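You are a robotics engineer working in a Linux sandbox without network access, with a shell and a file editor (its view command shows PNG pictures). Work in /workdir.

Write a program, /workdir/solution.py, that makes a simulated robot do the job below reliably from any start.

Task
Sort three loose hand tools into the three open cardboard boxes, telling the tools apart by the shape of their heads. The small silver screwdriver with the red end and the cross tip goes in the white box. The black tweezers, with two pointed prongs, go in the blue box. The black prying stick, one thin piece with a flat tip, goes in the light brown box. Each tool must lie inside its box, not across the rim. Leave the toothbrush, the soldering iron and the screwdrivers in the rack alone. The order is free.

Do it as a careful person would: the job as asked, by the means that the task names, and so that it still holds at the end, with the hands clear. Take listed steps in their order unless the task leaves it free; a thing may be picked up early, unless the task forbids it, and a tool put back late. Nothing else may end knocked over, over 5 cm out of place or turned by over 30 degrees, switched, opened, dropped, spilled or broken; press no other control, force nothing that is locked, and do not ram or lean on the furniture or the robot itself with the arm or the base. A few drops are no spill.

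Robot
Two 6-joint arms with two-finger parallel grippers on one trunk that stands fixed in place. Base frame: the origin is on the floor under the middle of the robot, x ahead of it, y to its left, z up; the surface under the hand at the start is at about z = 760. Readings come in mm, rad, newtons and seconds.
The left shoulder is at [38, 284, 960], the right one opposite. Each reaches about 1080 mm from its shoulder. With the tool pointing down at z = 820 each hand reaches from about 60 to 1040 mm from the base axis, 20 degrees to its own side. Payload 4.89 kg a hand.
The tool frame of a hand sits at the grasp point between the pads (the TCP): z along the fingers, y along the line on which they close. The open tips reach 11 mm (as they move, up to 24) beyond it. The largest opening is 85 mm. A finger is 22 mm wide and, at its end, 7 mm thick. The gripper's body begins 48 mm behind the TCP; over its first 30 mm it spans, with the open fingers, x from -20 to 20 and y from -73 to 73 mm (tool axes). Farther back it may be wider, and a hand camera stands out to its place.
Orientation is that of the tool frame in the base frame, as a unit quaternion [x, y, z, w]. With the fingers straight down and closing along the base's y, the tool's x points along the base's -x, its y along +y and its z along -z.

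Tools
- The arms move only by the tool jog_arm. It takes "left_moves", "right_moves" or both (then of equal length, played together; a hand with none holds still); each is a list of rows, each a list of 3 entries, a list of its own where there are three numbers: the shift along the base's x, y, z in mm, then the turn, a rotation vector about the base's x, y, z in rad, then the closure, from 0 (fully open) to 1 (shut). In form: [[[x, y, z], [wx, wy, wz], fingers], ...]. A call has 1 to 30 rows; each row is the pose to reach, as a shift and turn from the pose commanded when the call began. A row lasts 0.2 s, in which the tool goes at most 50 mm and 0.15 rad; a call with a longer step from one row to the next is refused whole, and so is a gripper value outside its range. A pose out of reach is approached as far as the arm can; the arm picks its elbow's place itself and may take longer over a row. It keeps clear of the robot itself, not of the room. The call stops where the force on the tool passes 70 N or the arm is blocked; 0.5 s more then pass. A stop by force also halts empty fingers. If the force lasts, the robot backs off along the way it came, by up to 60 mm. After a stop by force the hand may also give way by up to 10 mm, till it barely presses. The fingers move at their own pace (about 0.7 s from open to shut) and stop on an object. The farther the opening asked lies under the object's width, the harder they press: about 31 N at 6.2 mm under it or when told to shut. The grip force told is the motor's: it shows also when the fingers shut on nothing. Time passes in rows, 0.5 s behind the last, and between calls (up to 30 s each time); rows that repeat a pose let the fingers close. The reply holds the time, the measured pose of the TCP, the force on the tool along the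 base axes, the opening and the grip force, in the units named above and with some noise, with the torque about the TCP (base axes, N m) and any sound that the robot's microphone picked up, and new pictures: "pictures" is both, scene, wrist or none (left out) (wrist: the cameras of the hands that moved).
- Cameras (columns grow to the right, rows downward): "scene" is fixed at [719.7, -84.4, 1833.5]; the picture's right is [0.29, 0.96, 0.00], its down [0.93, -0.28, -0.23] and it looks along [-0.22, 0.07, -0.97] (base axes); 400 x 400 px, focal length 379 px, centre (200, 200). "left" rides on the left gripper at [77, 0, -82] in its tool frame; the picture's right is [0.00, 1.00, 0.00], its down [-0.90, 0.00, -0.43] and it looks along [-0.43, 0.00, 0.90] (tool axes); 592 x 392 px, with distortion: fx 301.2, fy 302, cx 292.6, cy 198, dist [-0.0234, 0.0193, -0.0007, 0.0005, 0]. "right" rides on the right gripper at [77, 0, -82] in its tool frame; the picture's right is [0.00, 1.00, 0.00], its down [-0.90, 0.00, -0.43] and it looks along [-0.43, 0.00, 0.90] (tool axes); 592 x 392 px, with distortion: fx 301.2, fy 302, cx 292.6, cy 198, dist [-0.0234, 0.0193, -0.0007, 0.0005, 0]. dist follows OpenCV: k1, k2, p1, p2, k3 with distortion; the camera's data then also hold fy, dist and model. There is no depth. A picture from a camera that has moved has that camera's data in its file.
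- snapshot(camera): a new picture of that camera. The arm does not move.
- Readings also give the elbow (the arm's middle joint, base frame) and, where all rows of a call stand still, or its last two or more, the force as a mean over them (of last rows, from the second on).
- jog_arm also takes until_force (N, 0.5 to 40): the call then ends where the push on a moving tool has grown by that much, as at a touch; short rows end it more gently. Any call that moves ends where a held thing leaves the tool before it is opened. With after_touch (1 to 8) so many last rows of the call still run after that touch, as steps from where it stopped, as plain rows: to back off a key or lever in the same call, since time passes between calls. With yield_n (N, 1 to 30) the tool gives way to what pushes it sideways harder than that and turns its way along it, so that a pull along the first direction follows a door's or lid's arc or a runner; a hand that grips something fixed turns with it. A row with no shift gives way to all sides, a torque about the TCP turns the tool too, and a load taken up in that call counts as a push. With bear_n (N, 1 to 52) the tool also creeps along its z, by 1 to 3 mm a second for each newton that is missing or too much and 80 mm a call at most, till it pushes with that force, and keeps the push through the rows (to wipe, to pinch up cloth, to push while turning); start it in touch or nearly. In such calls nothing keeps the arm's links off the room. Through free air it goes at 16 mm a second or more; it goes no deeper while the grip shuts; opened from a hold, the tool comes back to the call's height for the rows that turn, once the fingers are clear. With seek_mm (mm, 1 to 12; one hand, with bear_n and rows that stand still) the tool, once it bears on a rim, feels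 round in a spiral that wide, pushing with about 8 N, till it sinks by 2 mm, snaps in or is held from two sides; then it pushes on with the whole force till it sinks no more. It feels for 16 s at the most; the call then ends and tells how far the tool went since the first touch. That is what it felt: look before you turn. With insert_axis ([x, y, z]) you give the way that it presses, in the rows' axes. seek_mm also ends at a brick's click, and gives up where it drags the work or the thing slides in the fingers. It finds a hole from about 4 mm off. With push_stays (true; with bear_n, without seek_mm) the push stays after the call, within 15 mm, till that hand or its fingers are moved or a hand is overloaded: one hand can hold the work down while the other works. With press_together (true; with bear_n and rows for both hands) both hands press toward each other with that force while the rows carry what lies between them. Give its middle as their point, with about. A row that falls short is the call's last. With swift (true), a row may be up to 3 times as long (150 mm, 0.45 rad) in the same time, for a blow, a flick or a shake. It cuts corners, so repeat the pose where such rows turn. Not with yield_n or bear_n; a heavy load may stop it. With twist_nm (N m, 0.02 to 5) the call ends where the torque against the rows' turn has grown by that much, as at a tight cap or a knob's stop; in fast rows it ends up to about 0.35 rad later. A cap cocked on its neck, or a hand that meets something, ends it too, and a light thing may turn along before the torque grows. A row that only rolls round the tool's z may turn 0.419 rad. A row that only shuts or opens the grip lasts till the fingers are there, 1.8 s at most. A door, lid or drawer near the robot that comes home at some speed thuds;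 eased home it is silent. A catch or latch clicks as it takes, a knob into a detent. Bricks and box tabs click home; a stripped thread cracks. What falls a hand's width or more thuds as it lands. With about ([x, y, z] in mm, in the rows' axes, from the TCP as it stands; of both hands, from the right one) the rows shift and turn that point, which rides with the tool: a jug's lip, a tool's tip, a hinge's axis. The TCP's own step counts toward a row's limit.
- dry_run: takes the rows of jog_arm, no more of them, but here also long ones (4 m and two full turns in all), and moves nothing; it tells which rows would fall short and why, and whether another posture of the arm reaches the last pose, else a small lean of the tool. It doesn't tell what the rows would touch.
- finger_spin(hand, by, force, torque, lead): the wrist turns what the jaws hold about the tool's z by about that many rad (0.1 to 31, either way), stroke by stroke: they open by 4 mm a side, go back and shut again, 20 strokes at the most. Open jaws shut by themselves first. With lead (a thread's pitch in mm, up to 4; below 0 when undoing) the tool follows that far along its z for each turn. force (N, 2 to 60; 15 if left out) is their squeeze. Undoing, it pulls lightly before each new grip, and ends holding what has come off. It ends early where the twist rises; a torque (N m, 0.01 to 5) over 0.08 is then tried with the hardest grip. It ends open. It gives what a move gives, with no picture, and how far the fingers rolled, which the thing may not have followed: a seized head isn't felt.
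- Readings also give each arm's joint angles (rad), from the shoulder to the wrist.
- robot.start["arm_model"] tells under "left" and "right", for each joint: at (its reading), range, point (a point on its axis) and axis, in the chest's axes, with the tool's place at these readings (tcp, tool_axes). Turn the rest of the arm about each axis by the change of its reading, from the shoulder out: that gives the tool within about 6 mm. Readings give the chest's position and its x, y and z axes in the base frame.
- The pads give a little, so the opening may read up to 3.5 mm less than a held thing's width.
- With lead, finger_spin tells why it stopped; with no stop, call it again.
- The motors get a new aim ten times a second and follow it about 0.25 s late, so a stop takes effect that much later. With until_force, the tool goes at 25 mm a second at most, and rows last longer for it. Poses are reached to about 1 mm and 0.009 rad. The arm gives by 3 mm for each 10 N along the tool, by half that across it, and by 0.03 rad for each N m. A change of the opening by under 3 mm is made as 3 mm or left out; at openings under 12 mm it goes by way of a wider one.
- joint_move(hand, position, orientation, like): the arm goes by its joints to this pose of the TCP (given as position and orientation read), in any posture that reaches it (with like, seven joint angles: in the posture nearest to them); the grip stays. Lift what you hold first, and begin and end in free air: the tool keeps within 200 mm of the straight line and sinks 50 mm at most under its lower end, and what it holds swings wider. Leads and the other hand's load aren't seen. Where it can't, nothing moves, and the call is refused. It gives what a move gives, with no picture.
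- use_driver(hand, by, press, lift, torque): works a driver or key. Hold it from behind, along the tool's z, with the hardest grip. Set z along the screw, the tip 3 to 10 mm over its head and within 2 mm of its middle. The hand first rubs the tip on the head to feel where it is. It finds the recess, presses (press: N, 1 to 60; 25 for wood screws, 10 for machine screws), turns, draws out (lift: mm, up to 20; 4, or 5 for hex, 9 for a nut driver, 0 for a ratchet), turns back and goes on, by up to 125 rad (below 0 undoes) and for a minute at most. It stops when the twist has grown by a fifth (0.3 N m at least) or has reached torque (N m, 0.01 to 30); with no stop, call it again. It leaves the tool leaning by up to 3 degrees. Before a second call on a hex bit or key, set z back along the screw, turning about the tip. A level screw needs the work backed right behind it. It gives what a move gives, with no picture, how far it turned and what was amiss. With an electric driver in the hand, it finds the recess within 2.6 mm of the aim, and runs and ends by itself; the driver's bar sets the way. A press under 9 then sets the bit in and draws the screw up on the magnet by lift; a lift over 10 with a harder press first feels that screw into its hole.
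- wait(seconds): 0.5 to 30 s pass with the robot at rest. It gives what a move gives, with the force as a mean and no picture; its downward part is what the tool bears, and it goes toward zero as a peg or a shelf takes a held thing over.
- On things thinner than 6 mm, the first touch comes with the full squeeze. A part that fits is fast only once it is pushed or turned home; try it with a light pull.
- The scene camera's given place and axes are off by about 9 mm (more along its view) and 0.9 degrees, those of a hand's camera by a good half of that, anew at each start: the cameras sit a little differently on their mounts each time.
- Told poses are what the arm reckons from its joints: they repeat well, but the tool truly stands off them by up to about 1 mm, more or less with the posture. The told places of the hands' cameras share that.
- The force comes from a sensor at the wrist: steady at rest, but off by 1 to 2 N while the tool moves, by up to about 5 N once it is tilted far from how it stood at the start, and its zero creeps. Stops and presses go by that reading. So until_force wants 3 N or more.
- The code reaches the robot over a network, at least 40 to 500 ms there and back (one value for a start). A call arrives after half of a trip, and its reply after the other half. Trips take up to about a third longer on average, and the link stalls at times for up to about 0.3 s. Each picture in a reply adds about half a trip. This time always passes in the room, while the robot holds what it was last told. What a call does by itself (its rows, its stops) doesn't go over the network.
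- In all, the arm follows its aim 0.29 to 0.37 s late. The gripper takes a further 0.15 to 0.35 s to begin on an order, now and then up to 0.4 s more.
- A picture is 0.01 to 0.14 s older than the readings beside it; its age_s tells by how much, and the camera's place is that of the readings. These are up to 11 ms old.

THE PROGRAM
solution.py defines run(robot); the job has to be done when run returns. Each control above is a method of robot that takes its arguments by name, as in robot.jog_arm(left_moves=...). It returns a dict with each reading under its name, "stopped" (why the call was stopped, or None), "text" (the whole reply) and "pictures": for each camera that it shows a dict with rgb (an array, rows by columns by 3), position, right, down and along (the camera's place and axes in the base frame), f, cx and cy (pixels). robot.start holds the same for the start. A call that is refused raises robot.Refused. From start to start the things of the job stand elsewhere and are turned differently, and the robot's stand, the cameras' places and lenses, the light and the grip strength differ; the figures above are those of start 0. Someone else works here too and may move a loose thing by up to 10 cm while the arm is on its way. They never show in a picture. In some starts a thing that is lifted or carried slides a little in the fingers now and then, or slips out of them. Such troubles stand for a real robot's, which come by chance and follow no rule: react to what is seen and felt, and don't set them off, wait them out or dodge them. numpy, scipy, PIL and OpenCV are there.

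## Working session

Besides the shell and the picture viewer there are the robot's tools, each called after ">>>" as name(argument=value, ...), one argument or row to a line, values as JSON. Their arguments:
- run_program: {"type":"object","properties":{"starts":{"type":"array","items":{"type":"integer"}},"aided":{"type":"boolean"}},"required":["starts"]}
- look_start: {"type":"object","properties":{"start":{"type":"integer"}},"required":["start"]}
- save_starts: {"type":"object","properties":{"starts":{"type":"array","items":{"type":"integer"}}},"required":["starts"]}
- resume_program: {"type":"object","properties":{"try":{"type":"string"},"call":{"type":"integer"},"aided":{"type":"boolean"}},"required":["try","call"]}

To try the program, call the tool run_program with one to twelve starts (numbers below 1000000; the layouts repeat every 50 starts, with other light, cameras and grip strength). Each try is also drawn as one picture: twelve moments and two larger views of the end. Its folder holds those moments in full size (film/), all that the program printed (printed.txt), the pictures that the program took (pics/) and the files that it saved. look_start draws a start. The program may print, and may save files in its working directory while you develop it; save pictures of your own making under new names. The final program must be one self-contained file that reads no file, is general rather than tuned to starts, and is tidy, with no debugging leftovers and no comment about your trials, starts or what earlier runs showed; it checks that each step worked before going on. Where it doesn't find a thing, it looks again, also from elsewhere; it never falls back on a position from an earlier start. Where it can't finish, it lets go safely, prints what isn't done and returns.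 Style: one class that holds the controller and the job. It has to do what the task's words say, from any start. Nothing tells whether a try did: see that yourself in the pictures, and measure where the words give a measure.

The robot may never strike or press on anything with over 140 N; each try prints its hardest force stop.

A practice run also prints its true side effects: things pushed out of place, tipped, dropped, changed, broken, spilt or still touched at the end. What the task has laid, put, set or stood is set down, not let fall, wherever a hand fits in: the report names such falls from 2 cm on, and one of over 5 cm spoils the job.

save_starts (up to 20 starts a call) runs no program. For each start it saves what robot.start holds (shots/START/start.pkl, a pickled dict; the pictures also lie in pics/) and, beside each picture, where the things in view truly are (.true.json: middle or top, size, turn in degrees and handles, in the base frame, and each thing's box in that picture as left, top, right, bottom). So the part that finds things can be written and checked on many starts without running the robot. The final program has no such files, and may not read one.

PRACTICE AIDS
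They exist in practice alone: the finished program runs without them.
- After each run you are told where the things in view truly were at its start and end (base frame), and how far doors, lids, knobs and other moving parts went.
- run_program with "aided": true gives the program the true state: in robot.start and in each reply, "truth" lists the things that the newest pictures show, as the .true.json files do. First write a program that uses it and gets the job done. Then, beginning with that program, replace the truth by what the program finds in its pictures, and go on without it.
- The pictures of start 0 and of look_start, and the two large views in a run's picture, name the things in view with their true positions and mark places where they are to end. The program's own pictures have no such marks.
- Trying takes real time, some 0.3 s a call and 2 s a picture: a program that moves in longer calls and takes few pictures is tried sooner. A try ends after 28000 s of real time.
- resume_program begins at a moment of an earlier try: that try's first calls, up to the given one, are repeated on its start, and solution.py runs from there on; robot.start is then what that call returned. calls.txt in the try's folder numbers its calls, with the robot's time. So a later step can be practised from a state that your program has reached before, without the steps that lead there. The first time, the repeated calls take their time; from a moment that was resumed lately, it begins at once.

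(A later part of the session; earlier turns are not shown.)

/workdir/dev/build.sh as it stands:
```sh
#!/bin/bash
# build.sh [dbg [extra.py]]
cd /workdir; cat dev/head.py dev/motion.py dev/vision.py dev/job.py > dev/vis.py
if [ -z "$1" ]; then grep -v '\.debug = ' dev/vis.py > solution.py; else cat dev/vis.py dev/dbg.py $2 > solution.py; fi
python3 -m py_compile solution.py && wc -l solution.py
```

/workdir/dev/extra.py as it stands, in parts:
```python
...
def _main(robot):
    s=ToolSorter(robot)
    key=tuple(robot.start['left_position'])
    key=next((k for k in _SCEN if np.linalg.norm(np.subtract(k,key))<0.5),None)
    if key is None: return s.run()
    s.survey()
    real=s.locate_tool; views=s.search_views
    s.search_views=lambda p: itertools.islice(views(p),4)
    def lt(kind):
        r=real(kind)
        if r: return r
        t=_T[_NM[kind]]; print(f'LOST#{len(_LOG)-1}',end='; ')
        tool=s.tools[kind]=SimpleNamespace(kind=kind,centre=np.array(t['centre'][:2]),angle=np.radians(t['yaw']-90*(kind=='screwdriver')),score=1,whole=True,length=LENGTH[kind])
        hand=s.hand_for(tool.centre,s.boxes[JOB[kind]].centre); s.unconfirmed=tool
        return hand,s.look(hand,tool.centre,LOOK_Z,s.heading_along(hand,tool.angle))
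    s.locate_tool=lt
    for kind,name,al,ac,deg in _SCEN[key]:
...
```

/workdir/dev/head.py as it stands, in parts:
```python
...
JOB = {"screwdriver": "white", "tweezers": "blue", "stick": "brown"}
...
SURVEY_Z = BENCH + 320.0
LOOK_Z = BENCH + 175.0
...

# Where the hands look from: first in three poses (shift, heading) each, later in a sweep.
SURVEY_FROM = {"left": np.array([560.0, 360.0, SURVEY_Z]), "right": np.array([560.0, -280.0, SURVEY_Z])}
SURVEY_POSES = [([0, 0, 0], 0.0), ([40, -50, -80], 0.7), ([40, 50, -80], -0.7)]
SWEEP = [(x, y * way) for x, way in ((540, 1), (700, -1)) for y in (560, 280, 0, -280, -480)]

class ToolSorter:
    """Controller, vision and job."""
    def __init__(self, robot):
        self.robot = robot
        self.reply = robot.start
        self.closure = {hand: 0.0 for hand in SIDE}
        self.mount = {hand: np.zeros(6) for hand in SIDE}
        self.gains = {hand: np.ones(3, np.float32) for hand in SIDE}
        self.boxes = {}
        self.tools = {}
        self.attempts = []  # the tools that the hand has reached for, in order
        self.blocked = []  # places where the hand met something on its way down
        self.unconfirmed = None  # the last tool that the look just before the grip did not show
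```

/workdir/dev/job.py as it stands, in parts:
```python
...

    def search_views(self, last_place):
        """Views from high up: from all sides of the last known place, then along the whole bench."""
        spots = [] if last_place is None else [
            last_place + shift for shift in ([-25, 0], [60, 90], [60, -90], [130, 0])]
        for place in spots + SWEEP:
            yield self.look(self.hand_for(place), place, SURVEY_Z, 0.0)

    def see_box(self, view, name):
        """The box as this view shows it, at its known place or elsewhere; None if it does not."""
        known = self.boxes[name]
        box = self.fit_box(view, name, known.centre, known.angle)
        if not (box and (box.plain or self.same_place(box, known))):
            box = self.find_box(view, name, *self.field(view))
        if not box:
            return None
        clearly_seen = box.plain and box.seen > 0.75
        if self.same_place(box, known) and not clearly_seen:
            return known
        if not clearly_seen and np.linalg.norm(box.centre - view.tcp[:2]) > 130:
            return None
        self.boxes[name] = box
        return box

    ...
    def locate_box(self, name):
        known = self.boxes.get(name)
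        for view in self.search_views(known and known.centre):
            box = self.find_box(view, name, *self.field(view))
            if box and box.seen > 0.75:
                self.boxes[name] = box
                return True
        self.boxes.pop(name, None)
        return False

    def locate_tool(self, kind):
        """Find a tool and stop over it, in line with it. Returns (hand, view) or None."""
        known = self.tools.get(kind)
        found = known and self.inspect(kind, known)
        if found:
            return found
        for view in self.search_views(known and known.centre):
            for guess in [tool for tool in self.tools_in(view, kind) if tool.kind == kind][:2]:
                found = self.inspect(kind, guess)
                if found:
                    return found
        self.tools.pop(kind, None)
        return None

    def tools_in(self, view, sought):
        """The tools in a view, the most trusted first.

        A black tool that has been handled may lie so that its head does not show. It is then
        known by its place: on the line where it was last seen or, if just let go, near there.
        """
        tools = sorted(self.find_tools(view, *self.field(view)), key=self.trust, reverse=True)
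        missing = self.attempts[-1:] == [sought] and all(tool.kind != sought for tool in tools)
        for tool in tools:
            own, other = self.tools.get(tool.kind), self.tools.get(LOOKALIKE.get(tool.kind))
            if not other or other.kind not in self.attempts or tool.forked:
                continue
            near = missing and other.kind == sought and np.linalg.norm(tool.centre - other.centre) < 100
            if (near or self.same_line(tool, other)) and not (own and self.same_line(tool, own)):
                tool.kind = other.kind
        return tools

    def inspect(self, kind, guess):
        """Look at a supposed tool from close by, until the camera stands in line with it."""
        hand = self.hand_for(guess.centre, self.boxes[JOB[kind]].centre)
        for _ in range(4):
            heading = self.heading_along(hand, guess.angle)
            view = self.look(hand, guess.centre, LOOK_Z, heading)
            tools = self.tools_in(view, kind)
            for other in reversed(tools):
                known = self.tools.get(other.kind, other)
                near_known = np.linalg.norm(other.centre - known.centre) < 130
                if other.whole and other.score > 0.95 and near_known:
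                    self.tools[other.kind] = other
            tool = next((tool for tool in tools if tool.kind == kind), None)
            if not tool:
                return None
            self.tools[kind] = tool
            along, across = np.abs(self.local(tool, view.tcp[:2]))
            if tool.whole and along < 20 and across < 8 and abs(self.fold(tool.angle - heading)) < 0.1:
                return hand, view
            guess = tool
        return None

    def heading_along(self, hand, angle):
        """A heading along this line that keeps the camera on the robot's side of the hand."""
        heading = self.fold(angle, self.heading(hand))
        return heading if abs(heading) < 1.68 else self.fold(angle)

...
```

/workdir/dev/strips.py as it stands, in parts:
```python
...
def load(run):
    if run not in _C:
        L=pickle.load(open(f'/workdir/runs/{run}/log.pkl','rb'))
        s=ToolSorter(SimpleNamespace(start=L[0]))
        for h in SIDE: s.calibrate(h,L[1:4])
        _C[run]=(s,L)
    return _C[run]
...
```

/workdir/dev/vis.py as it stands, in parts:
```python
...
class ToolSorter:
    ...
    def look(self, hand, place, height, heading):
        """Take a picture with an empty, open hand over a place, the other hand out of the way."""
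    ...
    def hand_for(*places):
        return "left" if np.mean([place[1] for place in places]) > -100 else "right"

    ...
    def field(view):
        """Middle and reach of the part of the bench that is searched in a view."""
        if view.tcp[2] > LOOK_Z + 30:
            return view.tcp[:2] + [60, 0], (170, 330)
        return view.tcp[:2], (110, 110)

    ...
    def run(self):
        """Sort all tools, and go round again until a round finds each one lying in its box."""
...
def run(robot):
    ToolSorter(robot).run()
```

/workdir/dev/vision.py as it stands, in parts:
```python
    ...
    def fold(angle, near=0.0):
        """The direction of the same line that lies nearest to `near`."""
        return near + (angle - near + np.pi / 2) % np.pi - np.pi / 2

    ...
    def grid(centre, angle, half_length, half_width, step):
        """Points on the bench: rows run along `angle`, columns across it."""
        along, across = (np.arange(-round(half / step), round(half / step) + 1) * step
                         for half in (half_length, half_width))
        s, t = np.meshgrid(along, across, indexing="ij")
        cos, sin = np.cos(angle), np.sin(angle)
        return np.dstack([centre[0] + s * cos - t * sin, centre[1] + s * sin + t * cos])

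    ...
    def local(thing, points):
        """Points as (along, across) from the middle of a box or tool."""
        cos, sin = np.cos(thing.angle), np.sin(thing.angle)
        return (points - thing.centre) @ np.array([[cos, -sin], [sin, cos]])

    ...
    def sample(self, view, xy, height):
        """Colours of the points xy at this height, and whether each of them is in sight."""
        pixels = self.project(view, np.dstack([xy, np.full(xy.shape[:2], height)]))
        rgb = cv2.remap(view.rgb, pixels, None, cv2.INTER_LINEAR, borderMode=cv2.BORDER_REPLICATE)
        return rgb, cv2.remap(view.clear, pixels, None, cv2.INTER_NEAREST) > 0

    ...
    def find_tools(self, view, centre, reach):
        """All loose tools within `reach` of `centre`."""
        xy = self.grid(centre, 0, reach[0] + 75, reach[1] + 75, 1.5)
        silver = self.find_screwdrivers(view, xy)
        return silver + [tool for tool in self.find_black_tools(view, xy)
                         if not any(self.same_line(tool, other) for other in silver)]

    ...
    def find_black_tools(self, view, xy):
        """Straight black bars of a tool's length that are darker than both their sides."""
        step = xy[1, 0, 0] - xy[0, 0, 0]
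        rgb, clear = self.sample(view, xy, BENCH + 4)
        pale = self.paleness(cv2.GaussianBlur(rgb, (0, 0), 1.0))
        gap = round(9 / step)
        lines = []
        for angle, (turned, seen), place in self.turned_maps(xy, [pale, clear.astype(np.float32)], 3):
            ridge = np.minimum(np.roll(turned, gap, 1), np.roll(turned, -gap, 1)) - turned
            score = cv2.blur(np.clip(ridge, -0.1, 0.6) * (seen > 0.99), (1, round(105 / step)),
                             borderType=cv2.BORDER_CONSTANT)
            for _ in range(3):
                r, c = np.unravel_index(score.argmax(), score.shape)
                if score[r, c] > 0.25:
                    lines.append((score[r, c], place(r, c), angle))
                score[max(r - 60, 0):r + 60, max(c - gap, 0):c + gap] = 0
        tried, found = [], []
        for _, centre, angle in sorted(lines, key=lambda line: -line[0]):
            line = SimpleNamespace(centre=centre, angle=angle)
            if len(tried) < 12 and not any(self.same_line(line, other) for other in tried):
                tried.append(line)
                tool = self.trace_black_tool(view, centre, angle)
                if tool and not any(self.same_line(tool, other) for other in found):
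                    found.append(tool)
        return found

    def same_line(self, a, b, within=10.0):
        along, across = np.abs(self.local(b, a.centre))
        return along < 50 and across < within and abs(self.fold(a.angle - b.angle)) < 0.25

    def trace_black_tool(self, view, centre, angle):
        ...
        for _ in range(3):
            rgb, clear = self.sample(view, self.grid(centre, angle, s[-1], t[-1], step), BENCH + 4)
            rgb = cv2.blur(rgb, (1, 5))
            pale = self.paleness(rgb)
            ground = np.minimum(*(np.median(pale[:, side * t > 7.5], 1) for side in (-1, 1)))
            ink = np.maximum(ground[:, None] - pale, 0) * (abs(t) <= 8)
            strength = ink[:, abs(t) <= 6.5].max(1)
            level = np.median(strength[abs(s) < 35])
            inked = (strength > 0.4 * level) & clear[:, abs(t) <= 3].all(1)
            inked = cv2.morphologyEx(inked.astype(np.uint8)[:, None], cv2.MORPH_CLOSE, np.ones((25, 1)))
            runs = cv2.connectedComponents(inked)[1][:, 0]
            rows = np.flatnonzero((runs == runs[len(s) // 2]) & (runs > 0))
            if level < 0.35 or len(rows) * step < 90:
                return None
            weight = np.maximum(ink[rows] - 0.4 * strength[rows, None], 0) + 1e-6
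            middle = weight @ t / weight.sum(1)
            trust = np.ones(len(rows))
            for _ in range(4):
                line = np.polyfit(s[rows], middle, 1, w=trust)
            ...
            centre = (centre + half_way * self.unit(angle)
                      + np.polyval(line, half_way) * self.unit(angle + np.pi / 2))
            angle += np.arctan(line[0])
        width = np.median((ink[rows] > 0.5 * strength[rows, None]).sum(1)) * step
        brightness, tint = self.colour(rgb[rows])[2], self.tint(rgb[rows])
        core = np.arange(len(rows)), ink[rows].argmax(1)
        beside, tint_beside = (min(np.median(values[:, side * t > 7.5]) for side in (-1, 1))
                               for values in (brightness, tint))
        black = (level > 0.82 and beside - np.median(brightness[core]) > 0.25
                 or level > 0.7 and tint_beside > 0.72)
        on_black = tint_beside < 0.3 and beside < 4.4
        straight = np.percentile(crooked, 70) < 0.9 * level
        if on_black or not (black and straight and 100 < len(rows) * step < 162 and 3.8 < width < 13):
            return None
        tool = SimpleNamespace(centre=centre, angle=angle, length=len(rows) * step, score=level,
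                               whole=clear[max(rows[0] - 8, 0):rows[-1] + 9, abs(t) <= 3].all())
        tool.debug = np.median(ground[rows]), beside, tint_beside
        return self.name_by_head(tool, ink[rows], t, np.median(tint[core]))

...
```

View /tmp/s.png

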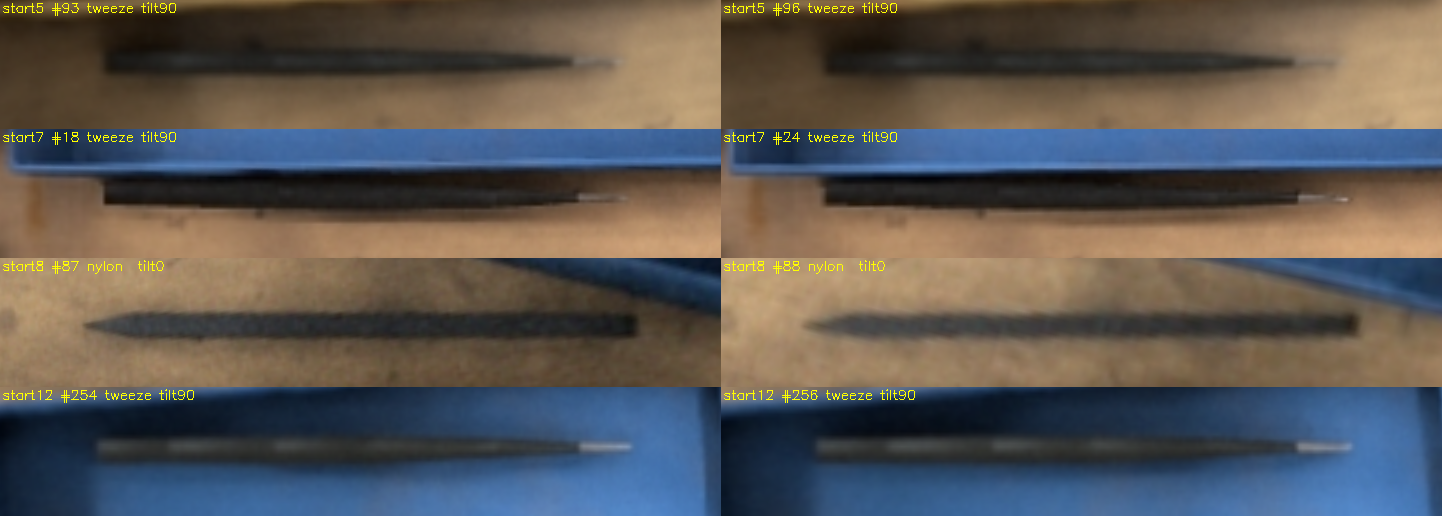

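```bash
cd /workdir && dev/build.sh dbg && python3 dev/ds.py '014*' '015*' && cp dev/vision.py /tmp/vision_b.py && F='^ *\[\[\?[ 0-9-]\|^   [0-9]' && python3 dev/t6.py | grep -v "$F" | cut -c1-260 && python3 - <<'E'
p='dev/vision.py'; s=open(p).read()
s=s.replace('''        for _ in range(3):
            rgb, clear = self.sample(view, self.grid(centre, angle, s[-1]''','''        for centred in (False, True, True):
            rgb, clear = self.sample(view, self.grid(centre, angle, s[-1]''')
s=s.replace('''            inked = (strength > 0.4 * level) & clear[:, abs(t) <= 3].all(1)
            inked = cv2.morphologyEx(inked.astype(np.uint8)[:, None], cv2.MORPH_CLOSE, np.ones((25, 1)))
''','''            mirrored = cv2.dilate(ink[:, ::-1], np.ones((1, 5))) if centred else ink
            both_sides = np.minimum(ink, mirrored)[:, abs(t) <= 6.5].max(1)
            inked = (both_sides > 0.4 * level) & clear[:, abs(t) <= 3].all(1)
            inked = cv2.morphologyEx(inked.astype(np.uint8)[:, None], cv2.MORPH_CLOSE, np.ones((17, 1)))
''')
s=s.replace("level > 0.82 and beside","level > 0.76 and beside")
open(p,'w').write(s)
E
dev/build.sh dbg && python3 dev/t6.py | grep -v "$F" | cut -c1-260
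```

```text
1055 solution.py
[(('false', 'false'), 7), (('far', 'miss'), 27), (('far', 'ok'), 294), (('far', 'wrong'), 6), (('look', 'miss'), 20), (('look', 'off'), 9), (('look', 'ok'), 430), (('look', 'wrong'), 13), (('near', 'miss'), 4), (('near', 'ok'), 163), (('near', 'wrong'), 6)]
far [0.9  0.98 1.11 1.37]
look [0.65 0.95 1.13 1.68]
near [0.87 0.98 1.1  1.52]
false 7_start0 116 stick 1080 [617.  52.] 1.48 [122.0, -0.64, 0.91, 0.17, 5.59, 4.8, 0.73]
false 7_start0 121 tweezers 1080 [ 970. -639.] 0.74 [129.5, -0.85, 0.66, 0.07, 3.85, 3.05, 0.46]
false 8_start3 2 tweezers 1000 [ 855. -132.] 0.63 [108.5, -0.79, 0.35, 0.02, 4.95, 4.85, 0.05]
false 0_start14 20 tweezers 935 [ 617. -347.] 0.44 [108.0, -0.65, 0.26, 0.25, 5.27, 4.81, 0.51]
false 0_start14 114 tweezers 1079 [480. 168.] 0.84 [103.0, -0.18, 0.62, 0.04, 5.28, 4.86, 0.39]
false 4_start62 10 tweezers 935 [ 626. -311.] 0.90 [114.5, 0.0, 0.69, 0.32, 5.22, 4.7, 0.07]
false 5_start8 89 tweezers 1080 [865. -30.] 0.50 [101.0, -0.7, 0.87, 0.02, 4.91, 4.61, 0.21]
1057 solution.py
[(('false', 'false'), 13), (('far', 'miss'), 28), (('far', 'ok'), 293), (('far', 'wrong'), 6), (('look', 'miss'), 15), (('look', 'off'), 8), (('look', 'ok'), 439), (('look', 'wrong'), 10), (('near', 'miss'), 2), (('near', 'ok'), 166), (('near', 'wrong'), 5)]
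far [0.9  0.97 1.11 1.37]
look [0.8  0.92 1.13 1.68]
near [0.87 0.98 1.1  1.52]
false 6_start1 5 tweezers 934 [ 665. -394.] 0.40 [105.5, -0.53, 0.34, 0.07, 5.4, 5.0, 0.52]
false 6_start17 17 tweezers 935 [ 722. -147.] 1.60 [140.0, -0.22, 0.74, 0.04, 5.35, 4.8, 0.55]
false 7_start0 116 stick 1080 [617.  52.] 1.48 [121.0, -0.64, 0.91, 0.17, 5.59, 4.8, 0.73]
false 7_start0 120 stick 1079 [ 613. -147.] 1.14 [120.5, -0.9, 0.93, 0.02, 4.46, 3.89, 0.54]
false 7_start0 121 tweezers 1080 [ 970. -639.] 0.74 [128.5, -0.87, 0.67, 0.07, 3.85, 3.05, 0.46]
false 7_start9 52 stick 934 [ 601. -129.] 0.90 [129.0, -0.66, 1.03, 0.06, 4.96, 4.87, 0.06]
false 7_start9 157 stick 934 [711. -98.] 1.64 [154.0, -0.56, 1.04, 0.04, 5.32, 4.79, 0.52]
false 8_start9 101 tweezers 935 [ 616. -333.] 0.40 [106.0, -0.85, 0.22, 0.02, 5.51, 4.95, 0.53]
false 9_start8 214 tweezers 934 [605.  -0.] 0.81 [129.5, -0.8, 0.75, 0.07, 5.08, 4.4, 0.64]
false 0_start14 98 stick 935 [497.  36.] 0.77 [141.5, -0.1, 0.88, 0.08, 4.97, 4.6, 0.41]
false 0_start14 114 tweezers 1079 [480. 168.] 0.83 [102.5, -0.19, 0.62, 0.04, 5.28, 4.86, 0.39]
false 4_start53 2 tweezers 1000 [ 883. -130.] 0.62 [102.0, -0.91, 0.57, 0.02, 5.24, 4.95, 0.02]
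```

```bash
cd /workdir && cp /tmp/vision_b.py dev/vision.py && python3 - <<'E'
def sub(p,*pairs):
    s=open(p).read()
    for a,b in pairs:
        assert s.count(a)==1,(p,a,s.count(a))
        s=s.replace(a,b)
    open(p,'w').write(s)
sub('dev/vision.py',
('''        black = (level > 0.82 and beside - np.median(brightness[core]) > 0.38'''.replace('0.38','0.25'),'''        black = (level * self.leniency > 0.82 and beside - np.median(brightness[core]) > 0.25'''),
('''        straight = np.percentile(crooked, 70) < 0.9 * level
        if on_black or not (black and straight and 100 < len(rows) * step < 162 and 3.8 < width < 13):
''','''        straight = np.percentile(crooked, 70) < 0.9 * level * self.leniency ** 2
        sized = 100 / self.leniency < len(rows) * step < 162 * self.leniency and 3.8 < width < 13
        if on_black or not (black and straight and sized):
'''))
sub('dev/head.py',('''        self.attempts = []''','''        self.leniency = 1.0  # over 1, a black bar counts even if it merges with shade
        self.attempts = []'''))
E
dev/build.sh dbg && cat > dev/t10.py <<'E'
"""what the lenient detector ranks first where the strict one misses"""
import sys,glob,collections
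sys.path.insert(0,'/workdir/dev')
from strips import *
from multiprocessing import Pool
M=collections.defaultdict(list)
for r in pickle.load(open('/tmp/t6b.pkl','rb')):
    if r[0]=='look' and r[1] in('miss','off'): M[r[2]].append((r[3],r[4]))
def one(run):
    s=ToolSorter(SimpleNamespace(start=None)); s.leniency=1.3; out=[]
    for _,k,v,T,names in pickle.load(open(f'/workdir/dev/ds/{run}.pkl','rb')):
        for kk,n in M[run]:
            if kk!=k: continue
            v.rgb=v.rgb.astype(np.float32); t=T['tweezers' if n=='tweez' else 'nylon spudger']; o=T['tweezers' if n!='tweez' else 'nylon spudger']
            f=lambda t:SimpleNamespace(centre=np.array(t['centre'][:2]),angle=np.radians(t['yaw']))
            F=[x for x in sorted(s.find_tools(v,*s.field(v)),key=s.trust,reverse=True) if x.kind!='screwdriver' and np.linalg.norm(x.centre-f(t).centre)<130 and not(o and s.same_line(x,f(o)))]
            out.append(f"{run[2:]}#{k} "+' '.join(f"{'OK' if s.same_line(x,f(t),8) else 'xx'}:{x.kind[:2]},{x.score:.1f},{x.length:.0f}{'' if x.whole else 'p'}" for x in F))
    return out
if __name__=='__main__': print(' | '.join(sum(Pool(2).map(one,list(M),1),[])))
E
python3 dev/t6.py | head -1; cp /tmp/t6.pkl /tmp/t6b.pkl; python3 dev/t10.py
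```

```text
1057 solution.py
[(('false', 'false'), 7), (('far', 'miss'), 27), (('far', 'ok'), 294), (('far', 'wrong'), 6), (('look', 'miss'), 20), (('look', 'off'), 9), (('look', 'ok'), 430), (('look', 'wrong'), 13), (('near', 'miss'), 4), (('near', 'ok'), 163), (('near', 'wrong'), 6)]
6_start10#55 OK:tw,2.1,122 | 6_start17#48 OK:tw,2.1,126 | 6_start19#19 OK:tw,1.7,132 | 9_start5#170 OK:tw,1.0,142 | 9_start5#209 OK:tw,1.0,146 | 9_start5#404 OK:tw,2.6,174 | 9_start5#415 OK:tw,1.8,114 | 9_start7#18 OK:tw,1.2,187p | 9_start7#25 OK:tw,1.2,184 | 9_start7#65 xx:tw,1.8,218 OK:tw,1.2,136 | 9_start8#227 OK:tw,0.6,144 | 9_start8#253 OK:tw,1.4,108 | 9_start8#272  | 0_start20#52 OK:tw,2.2,120 | 0_start20#71 OK:tw,2.0,126 | 4_start57#51 OK:tw,2.4,136 | 5_start12#256 OK:tw,1.0,152 | 5_start12#258 OK:st,1.0,176 | 5_start12#260 OK:tw,1.1,150 | 5_start12#262 OK:st,1.1,174 | 5_start5#93 OK:tw,0.8,157 | 5_start5#96 OK:tw,0.8,160 | 5_start5#98 OK:tw,0.8,162 | 5_start5#100 OK:tw,0.9,156 | 5_start5#178 OK:tw,1.0,142 | 5_start5#180 OK:tw,0.6,142 | 5_start5#182 OK:tw,1.1,142 | 5_start7#18 OK:tw,1.1,190p | 5_start7#24 OK:tw,1.0,188p
```

```bash
cd /workdir && python3 - <<'E'
s=open('dev/job.py').read()
a=s.index("    def search_views("); b=s.index("    def see_box(")
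s=s[:a]+'''    def search_views(self, known, sweep=True):
        """Views from high up: all round a thing's last known place, then along the whole bench."""
        places = [known.centre + shift for shift in AROUND] if known else []
        for place in places + SWEEP * sweep:
            yield self.look(self.hand_for(place), place, SURVEY_Z, 0.0)

'''+s[b:]
s=s.replace('''        known = self.boxes.get(name)
        for view in self.search_views(known and known.centre):
''','''        for view in self.search_views(self.boxes.get(name)):
''')
a=s.index("    def locate_tool("); b=s.index("    def tools_in(")
s=s[:a]+'''    def locate_tool(self, kind):
        """Find a tool and stop over it, in line with it. Returns (hand, view) or None.

        Only when it shows plainly nowhere on the bench does a doubtful sight of it count.
        """
        known = self.tools.get(kind)
        for lenient in (False, True):
            self.lenient = lenient
            for guess in self.guesses(kind, known):
                found = self.inspect(kind, guess)
                if found:
                    return found
        self.tools.pop(kind, None)
        return None

    def guesses(self, kind, known):
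        """Where a tool may lie: at its last known place, or as a search shows it."""
        if known:
            yield known
        for view in self.search_views(known, sweep=not self.lenient):
            yield from [tool for tool in self.tools_in(view, kind) if tool.kind == kind][:2]

'''+s[b:]
a=s.index("    def inspect("); b=s.index("    def heading_along(")
s=s[:a]+'''    def inspect(self, kind, guess):
        """Look at a supposed tool from close by, until the camera stands in line with it."""
        hand = self.hand_for(guess.centre, self.boxes[JOB[kind]].centre)
        for _ in range(4):
            heading = self.heading_along(hand, guess.angle)
            view = self.look(hand, guess.centre, LOOK_Z, heading)
            tools = self.tools_in(view, kind)
            self.remember(tool for tool in reversed(tools) if tool.kind != kind)
            guess = next((tool for tool in tools if tool.kind == kind), None)
            if not guess:
                return None
            along, across = np.abs(self.local(guess, view.tcp[:2]))
            in_line = along < 20 and across < 8 and abs(self.fold(guess.angle - heading)) < 0.1
            if in_line and (guess.whole or self.lenient):
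                self.tools[kind] = guess
                return hand, view
        return None

    def remember(self, tools):
        """Note the places of tools that were seen plainly in passing."""
        for tool in tools:
            near_known = np.linalg.norm(tool.centre - self.tools.get(tool.kind, tool).centre) < 130
            if near_known and tool.whole and tool.score > 0.95 and not self.lenient:
                self.tools[tool.kind] = tool

'''+s[b:]
open('dev/job.py','w').write(s)
def sub(p,*pairs):
    s=open(p).read()
    for a,b in pairs:
        assert s.count(a)==1,(p,a,s.count(a))
        s=s.replace(a,b)
    open(p,'w').write(s)
sub('dev/vision.py',
('''        black = (level * self.leniency > 0.82''','''        slack = 1.3 if self.lenient else 1.0
        black = (level * slack > 0.82'''),
("self.leniency ** 2","slack ** 2"),
("100 / self.leniency < len(rows) * step < 162 * self.leniency","100 / slack < len(rows) * step < 162 * slack"))
sub('dev/head.py',("self.leniency = 1.0  # over 1, a black bar counts even if it merges with shade","self.lenient = False  # whether a black bar counts even where it merges with shade"),
('''# Where the hands look from: first in three poses (shift, heading) each, later in a sweep.
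''','''# Where the hands look from: three poses (shift, heading) to begin with; for a thing that is
# missing, places round its last one, and a sweep of the bench.
'''),
("SWEEP = [","AROUND = [(-25, 0), (60, 90), (60, -90), (130, 0)]\nSWEEP = ["))
sub('dev/mkdrop.py',("    real=s.locate_tool; views=s.search_views\n    s.search_views=lambda p: itertools.islice(views(p),4)\n","    real=s.locate_tool\n"),
("        if r: return r\n","        if r and s.lenient: print(f'lenient#{len(_LOG)-1}',end='; ')\n        if r: return r\n"))
E
sed -i 's/s.leniency=1.3/s.lenient=True/' dev/t10.py
cat > dev/scen.py <<'E'
import random
random.seed(2)
def rnd(kind,box,n):
    return [(kind,box,random.randint(-25,25),random.choice([-1,1])*random.choice([38,40,53,55,57,60,45]),round(random.gauss(0,6))) for _ in range(n)]
def wild(kind,box,n):
    return [(kind,box,random.randint(-60,60),random.randint(-70,70),random.randint(-60,60)) for _ in range(n)]
SCEN={7:rnd('tweezers','blue',4)+wild('tweezers','brown',3)+wild('stick','brown',2),
      2:wild('tweezers','brown',3)+rnd('tweezers','blue',2)+wild('stick','blue',2)+rnd('stick','brown',3),
      3:wild('screwdriver','white',4)+wild('tweezers','blue',3)+wild('stick','brown',3)}
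E
python3 dev/mkdrop.py && dev/build.sh dbg dev/extra.py
```

```text
1112 solution.py
```

>>> run_program(
  starts=[7,2,3],
  aided=true,
)

```text
start 7: the program ran to its end; ended at 963 s after 341 calls; force stops 0; side effects: none; picture: runs/016_start7/film.png
truly, at the start (base frame, mm): cross screwdriver middle [624.0, -392.0, 766.0], turned 90.0 degrees; display box middle [596.0, -269.0, 772.0], turned -166.0 degrees; tweezers middle [690.0, 176.0, 763.0], turned -169.0 degrees; back glass box middle [640.0, -100.0, 772.0], turned -180.0 degrees; nylon spudger middle [662.0, 377.0, 762.0], turned -125.0 degrees; glass guard box middle [596.0, 66.0, 772.0], turned 6.0 degrees; bit case lid middle [831.0, -315.0, 780.0], turned to -0.0 degrees (shut 0.0, open 110.0); bit case middle [830.0, -315.0, 769.0], turned 90.0 degrees; jar lid middle [925.0, -290.0, 832.0], turned 100.0 degrees; customer phone middle [835.0, -195.0, 764.0], turned 92.0 degrees; solder reel middle [810.0, -420.0, 774.0], turned 110.0 degrees; tweezers leg middle [691.0, 181.0, 763.0], turned to -0.0 degrees (shut 0.0, open 5.0); three-wing screwdriver middle [797.0, 122.0, 822.0], turned 90.0 degrees; spout cap middle [955.0, -180.0, 867.0], turned 90.0 degrees; customer phone middle [832.0, -108.0, 764.0], turned 88.0 degrees; flat screwdriver middle [797.0, 98.0, 822.0], turned 90.0 degrees
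truly, at the end (base frame, mm): cross screwdriver middle [624.0, -392.0, 766.0], turned 90.0 degrees; display box middle [596.0, -269.0, 772.0], turned -166.0 degrees; tweezers middle [641.0, -104.0, 767.0], turned -177.0 degrees; back glass box middle [643.0, -105.0, 772.0], turned -178.0 degrees; nylon spudger middle [600.0, 63.0, 766.0], turned -174.0 degrees; glass guard box middle [597.0, 65.0, 772.0], turned 5.0 degrees; soldering iron middle [805.0, 383.0, 798.0], turned 90.0 degrees; bottle cap middle [890.0, 295.0, 892.0], turned 30.0 degrees; solder reel middle [810.0, -420.0, 774.0], turned 110.0 degrees; iron rest middle [805.0, 410.0, 781.0], turned 90.0 degrees; bottle cap middle [860.0, 215.0, 872.0], turned 30.0 degrees; bit case lid middle [831.0, -315.0, 780.0], turned to -0.0 degrees (shut 0.0, open 110.0); bit case middle [830.0, -315.0, 769.0], turned 90.0 degrees; distilled water bottle middle [890.0, 295.0, 827.0], turned 30.0 degrees; tweezers leg middle [644.0, -108.0, 767.0], turned to -0.0 degrees (shut 0.0, open 5.0); three-wing screwdriver middle [797.0, 122.0, 822.0], turned 90.0 degrees
truly, parts that move: bit case lid turns from 0 (shut) to 110 (open) degrees: -0 at the start, -0 to -0 on the way, -0 at the end; tweezers leg turns from 0 (shut) to 5 (open) degrees: -0 at the start, -0 to 5.2 on the way, -0 at the end; soldering dial turns from 0 (shut) to 180 (open) degrees: 0 at the start, 0 to 0 on the way, 0 at the end; focus knob turns from -180 (shut) to 180 (open) degrees: -2.5 at the start, -2.5 to -2.5 on the way, -2.5 at the end; bottle side slides from 0 (shut) to 5 (open) mm: -0 at the start, -0 to -0 on the way, -0 at the end; microscope boom turns from 0 (shut) to 40 (open) degrees: -0 at the start, -0 to -0 on the way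, -0 at the end; soldering station button slides from 0 (shut) to 2 (open) mm: -0 at the start, -0 to -0 on the way, -0 at the end

#15 tw bl (-24,-40,-2d,t0,z7) rim False; draw; s True 2; end (-16,-28,-3d,t0,z7)rim False; draw; 
#54 tw bl (-1,63,-2d,t90,z2) rim False; draw; s True 3; 
#96 tw bl (20,-56,0d,t90,z2) lenient#122; rim False; draw; s True 3; 
#162 tw bl (7,41,3d,t180,z7) s True 1; end (7,41,3d,t180,z7)rim False; draw; 
#188 tw br (37,65,-11d,t180,z3) rim False; draw; s True 3; 
#228 tw br (8,37,3d,t90,z10) rim False; draw; s True 3; 
#268 tw br (-23,-95,25d,t180,z3) s True 2; slip carry 841.9 [579.8, 295.2, 827.1]

#297 st br (30,295,47d,t0,z2) s True 2; 
#322 st br (60,12,56d,t0,z27) unconfirmed; s True 3;

start 2: the program ran to its end; ended at 986 s after 384 calls; force stops 0; side effects: none; picture: runs/016_start2/film.png
truly, at the start (base frame, mm): cross screwdriver middle [624.0, -342.0, 766.0], turned 90.0 degrees; display box middle [640.0, -200.0, 772.0], turned -180.0 degrees; tweezers middle [555.0, 327.0, 763.0], turned -130.0 degrees; back glass box middle [640.0, -50.0, 772.0], turned -180.0 degrees; nylon spudger middle [665.0, 435.0, 762.0], turned -174.0 degrees; glass guard box middle [599.0, 118.0, 772.0], turned 80.0 degrees; three-wing screwdriver middle [797.0, 172.0, 822.0], turned 90.0 degrees; flat screwdriver middle [797.0, 148.0, 822.0], turned 90.0 degrees; bottle cap middle [860.0, 265.0, 872.0], turned 30.0 degrees; star screwdriver middle [797.0, 124.0, 822.0], turned 90.0 degrees; bottle cap middle [890.0, 345.0, 892.0], turned 30.0 degrees; screwdriver rack middle [795.0, 135.0, 794.0], turned 90.0 degrees; alcohol refill bottle middle [860.0, 265.0, 817.0], turned 30.0 degrees; tweezers leg middle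 [553.0, 332.0, 763.0], turned to -0.0 degrees (shut 0.0, open 5.0); bit case lid middle [831.0, -265.0, 780.0], turned to -0.0 degrees (shut 0.0, open 110.0); solder reel middle [810.0, -370.0, 774.0], turned 110.0 degrees
truly, at the end (base frame, mm): cross screwdriver middle [624.0, -342.0, 766.0], turned 90.0 degrees; display box middle [640.0, -200.0, 772.0], turned -180.0 degrees; tweezers middle [633.0, -59.0, 766.0], turned 179.0 degrees; back glass box middle [640.0, -59.0, 772.0], turned 179.0 degrees; nylon spudger middle [597.0, 125.0, 766.0], turned -101.0 degrees; glass guard box middle [597.0, 122.0, 772.0], turned 80.0 degrees; soldering iron middle [805.0, 433.0, 798.0], turned 90.0 degrees; bottle cap middle [890.0, 345.0, 892.0], turned 30.0 degrees; bottle cap middle [860.0, 265.0, 872.0], turned 30.0 degrees; solder reel middle [810.0, -370.0, 774.0], turned 110.0 degrees; iron rest middle [805.0, 460.0, 781.0], turned 90.0 degrees; three-wing screwdriver middle [797.0, 172.0, 822.0], turned 90.0 degrees; flat screwdriver middle [797.0, 148.0, 822.0], turned 90.0 degrees; bit case lid middle [831.0, -265.0, 780.0], turned to -0.0 degrees (shut 0.0, open 110.0); distilled water bottle middle [890.0, 345.0, 827.0], turned 30.0 degrees; alcohol refill bottle middle [860.0, 265.0, 817.0], turned 30.0 degrees
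truly, parts that move: tweezers leg turns from 0 (shut) to 5 (open) degrees: -0 at the start, -0 to 5.2 on the way, -0 at the end; bit case lid turns from 0 (shut) to 110 (open) degrees: -0 at the start, -0 to -0 on the way, -0 at the end; soldering dial turns from 0 (shut) to 180 (open) degrees: 0 at the start, 0 to 0 on the way, 0 at the end; focus knob turns from -180 (shut) to 180 (open) degrees: -2.5 at the start, -2.5 to -2.5 on the way, -2.5 at the end; bottle side slides from 0 (shut) to 5 (open) mm: -0 at the start, -0 to -0 on the way, -0 at the end; soldering station button slides from 0 (shut) to 2 (open) mm: -0 at the start, -0 to -0 on the way, -0 at the end

#13 tw br (4,19,44d,t162,z20) unconfirmed; s True 3; 
#40 tw br (58,103,-45d,t90,z2) s True 2; 
#64 tw br (16,-12,-14d,t180,z7) s True 2; 
#88 tw bl (-12,-39,-2d,t180,z7) lenient#119; rim False; draw; s True 2; end (-12,-33,-4d,t90,z6)rim False; draw; 
#155 tw bl (9,56,3d,t90,z2) rim False; draw; s True 3;  boxmove 4
#194 st bl (28,-22,53d,t16,z20) s True 2; 
#218 st bl (-2,32,39d,t13,z25) unconfirmed; rim True; s True 3; 
#244 st br (7,40,2d,t90,z7) LOST#269; s True 1; end (7,40,2d,t90,z7)LOST#294; rim False; draw; rim False; draw; 
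#328 st br (4,-37,0d,t0,z6) s True 1; end (4,-37,0d,t0,z6)rim False; draw; 
#352 st br (1,58,-4d,t0,z2) rim False; draw; s True 3;

start 3: the program ran to its end; ended at 815 s after 293 calls; force stops 0; side effects: none; picture: runs/016_start3/film.png
truly, at the start (base frame, mm): cross screwdriver middle [674.0, -292.0, 766.0], turned 90.0 degrees; display box middle [642.0, -154.0, 772.0], turned 120.0 degrees; tweezers middle [670.0, 467.0, 763.0], turned -61.0 degrees; back glass box middle [674.0, 21.0, 772.0], turned -4.0 degrees; nylon spudger middle [674.0, 334.0, 762.0], turned 163.0 degrees; glass guard box middle [690.0, 150.0, 772.0], turned -180.0 degrees; three-wing screwdriver middle [847.0, 222.0, 822.0], turned 90.0 degrees; flat screwdriver middle [847.0, 198.0, 822.0], turned 90.0 degrees; bottle cap middle [910.0, 315.0, 872.0], turned 30.0 degrees; star screwdriver middle [847.0, 174.0, 822.0], turned 90.0 degrees; tweezers leg middle [665.0, 467.0, 763.0], turned to -0.0 degrees (shut 0.0, open 5.0); bottle cap middle [940.0, 395.0, 892.0], turned 30.0 degrees; screwdriver rack middle [845.0, 185.0, 794.0], turned 90.0 degrees; alcohol refill bottle middle [910.0, 315.0, 817.0], turned 30.0 degrees; soldering iron middle [855.0, 483.0, 798.0], turned 90.0 degrees; distilled water bottle middle [940.0, 395.0, 827.0], turned 30.0 degrees
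truly, at the end (base frame, mm): cross screwdriver middle [644.0, -151.0, 770.0], turned 30.0 degrees; display box middle [645.0, -152.0, 772.0], turned 121.0 degrees; tweezers middle [675.0, 17.0, 766.0], turned -2.0 degrees; back glass box middle [678.0, 16.0, 772.0], turned -1.0 degrees; nylon spudger middle [695.0, 145.0, 766.0], turned 179.0 degrees; glass guard box middle [691.0, 144.0, 772.0], turned 179.0 degrees; bottle cap middle [910.0, 315.0, 872.0], turned 30.0 degrees; three-wing screwdriver middle [847.0, 222.0, 822.0], turned 90.0 degrees; soldering iron middle [855.0, 483.0, 798.0], turned 90.0 degrees; bottle cap middle [940.0, 395.0, 892.0], turned 30.0 degrees; flat screwdriver middle [847.0, 198.0, 822.0], turned 90.0 degrees; solder reel middle [860.0, -320.0, 774.0], turned 110.0 degrees; star screwdriver middle [847.0, 174.0, 822.0], turned 90.0 degrees; iron rest middle [855.0, 510.0, 781.0], turned 90.0 degrees
truly, parts that move: tweezers leg turns from 0 (shut) to 5 (open) degrees: -0 at the start, -0 to 5.1 on the way, -0 at the end; bit case lid turns from 0 (shut) to 110 (open) degrees: -0 at the start, -0 to -0 on the way, -0 at the end; bottle side slides from 0 (shut) to 5 (open) mm: -0 at the start, -0 to -0 on the way, -0 at the end

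#15 sc wh (63,56,-1d,t91,z6) rim False; draw; rim False; draw; s True 4; 
#62 sc wh (12,-32,10d,t91,z10) s True 1; end (12,-32,10d,t91,z10)rim False; draw; 
#87 sc wh (-1,136,21d,t91,z6) s True 2; 
#113 sc wh (54,47,-16d,t90,z31) rim True; s True 2; 
#137 tw bl (13,33,-2d,t180,z7) s True 1; end (13,33,-2d,t180,z7)rim False; draw; 
#163 tw bl (29,-14,63d,t93,z23) s True 2; 
#187 tw bl (-22,-27,49d,t102,z21) s True 2; note_block; 
#217 st br (58,-1,38d,t0,z27) s True 2; 
#243 st br (61,65,-11d,t2,z4) unconfirmed; s True 3; 
#277 st br (-28,83,-5d,t0,z2) s True 2;
```

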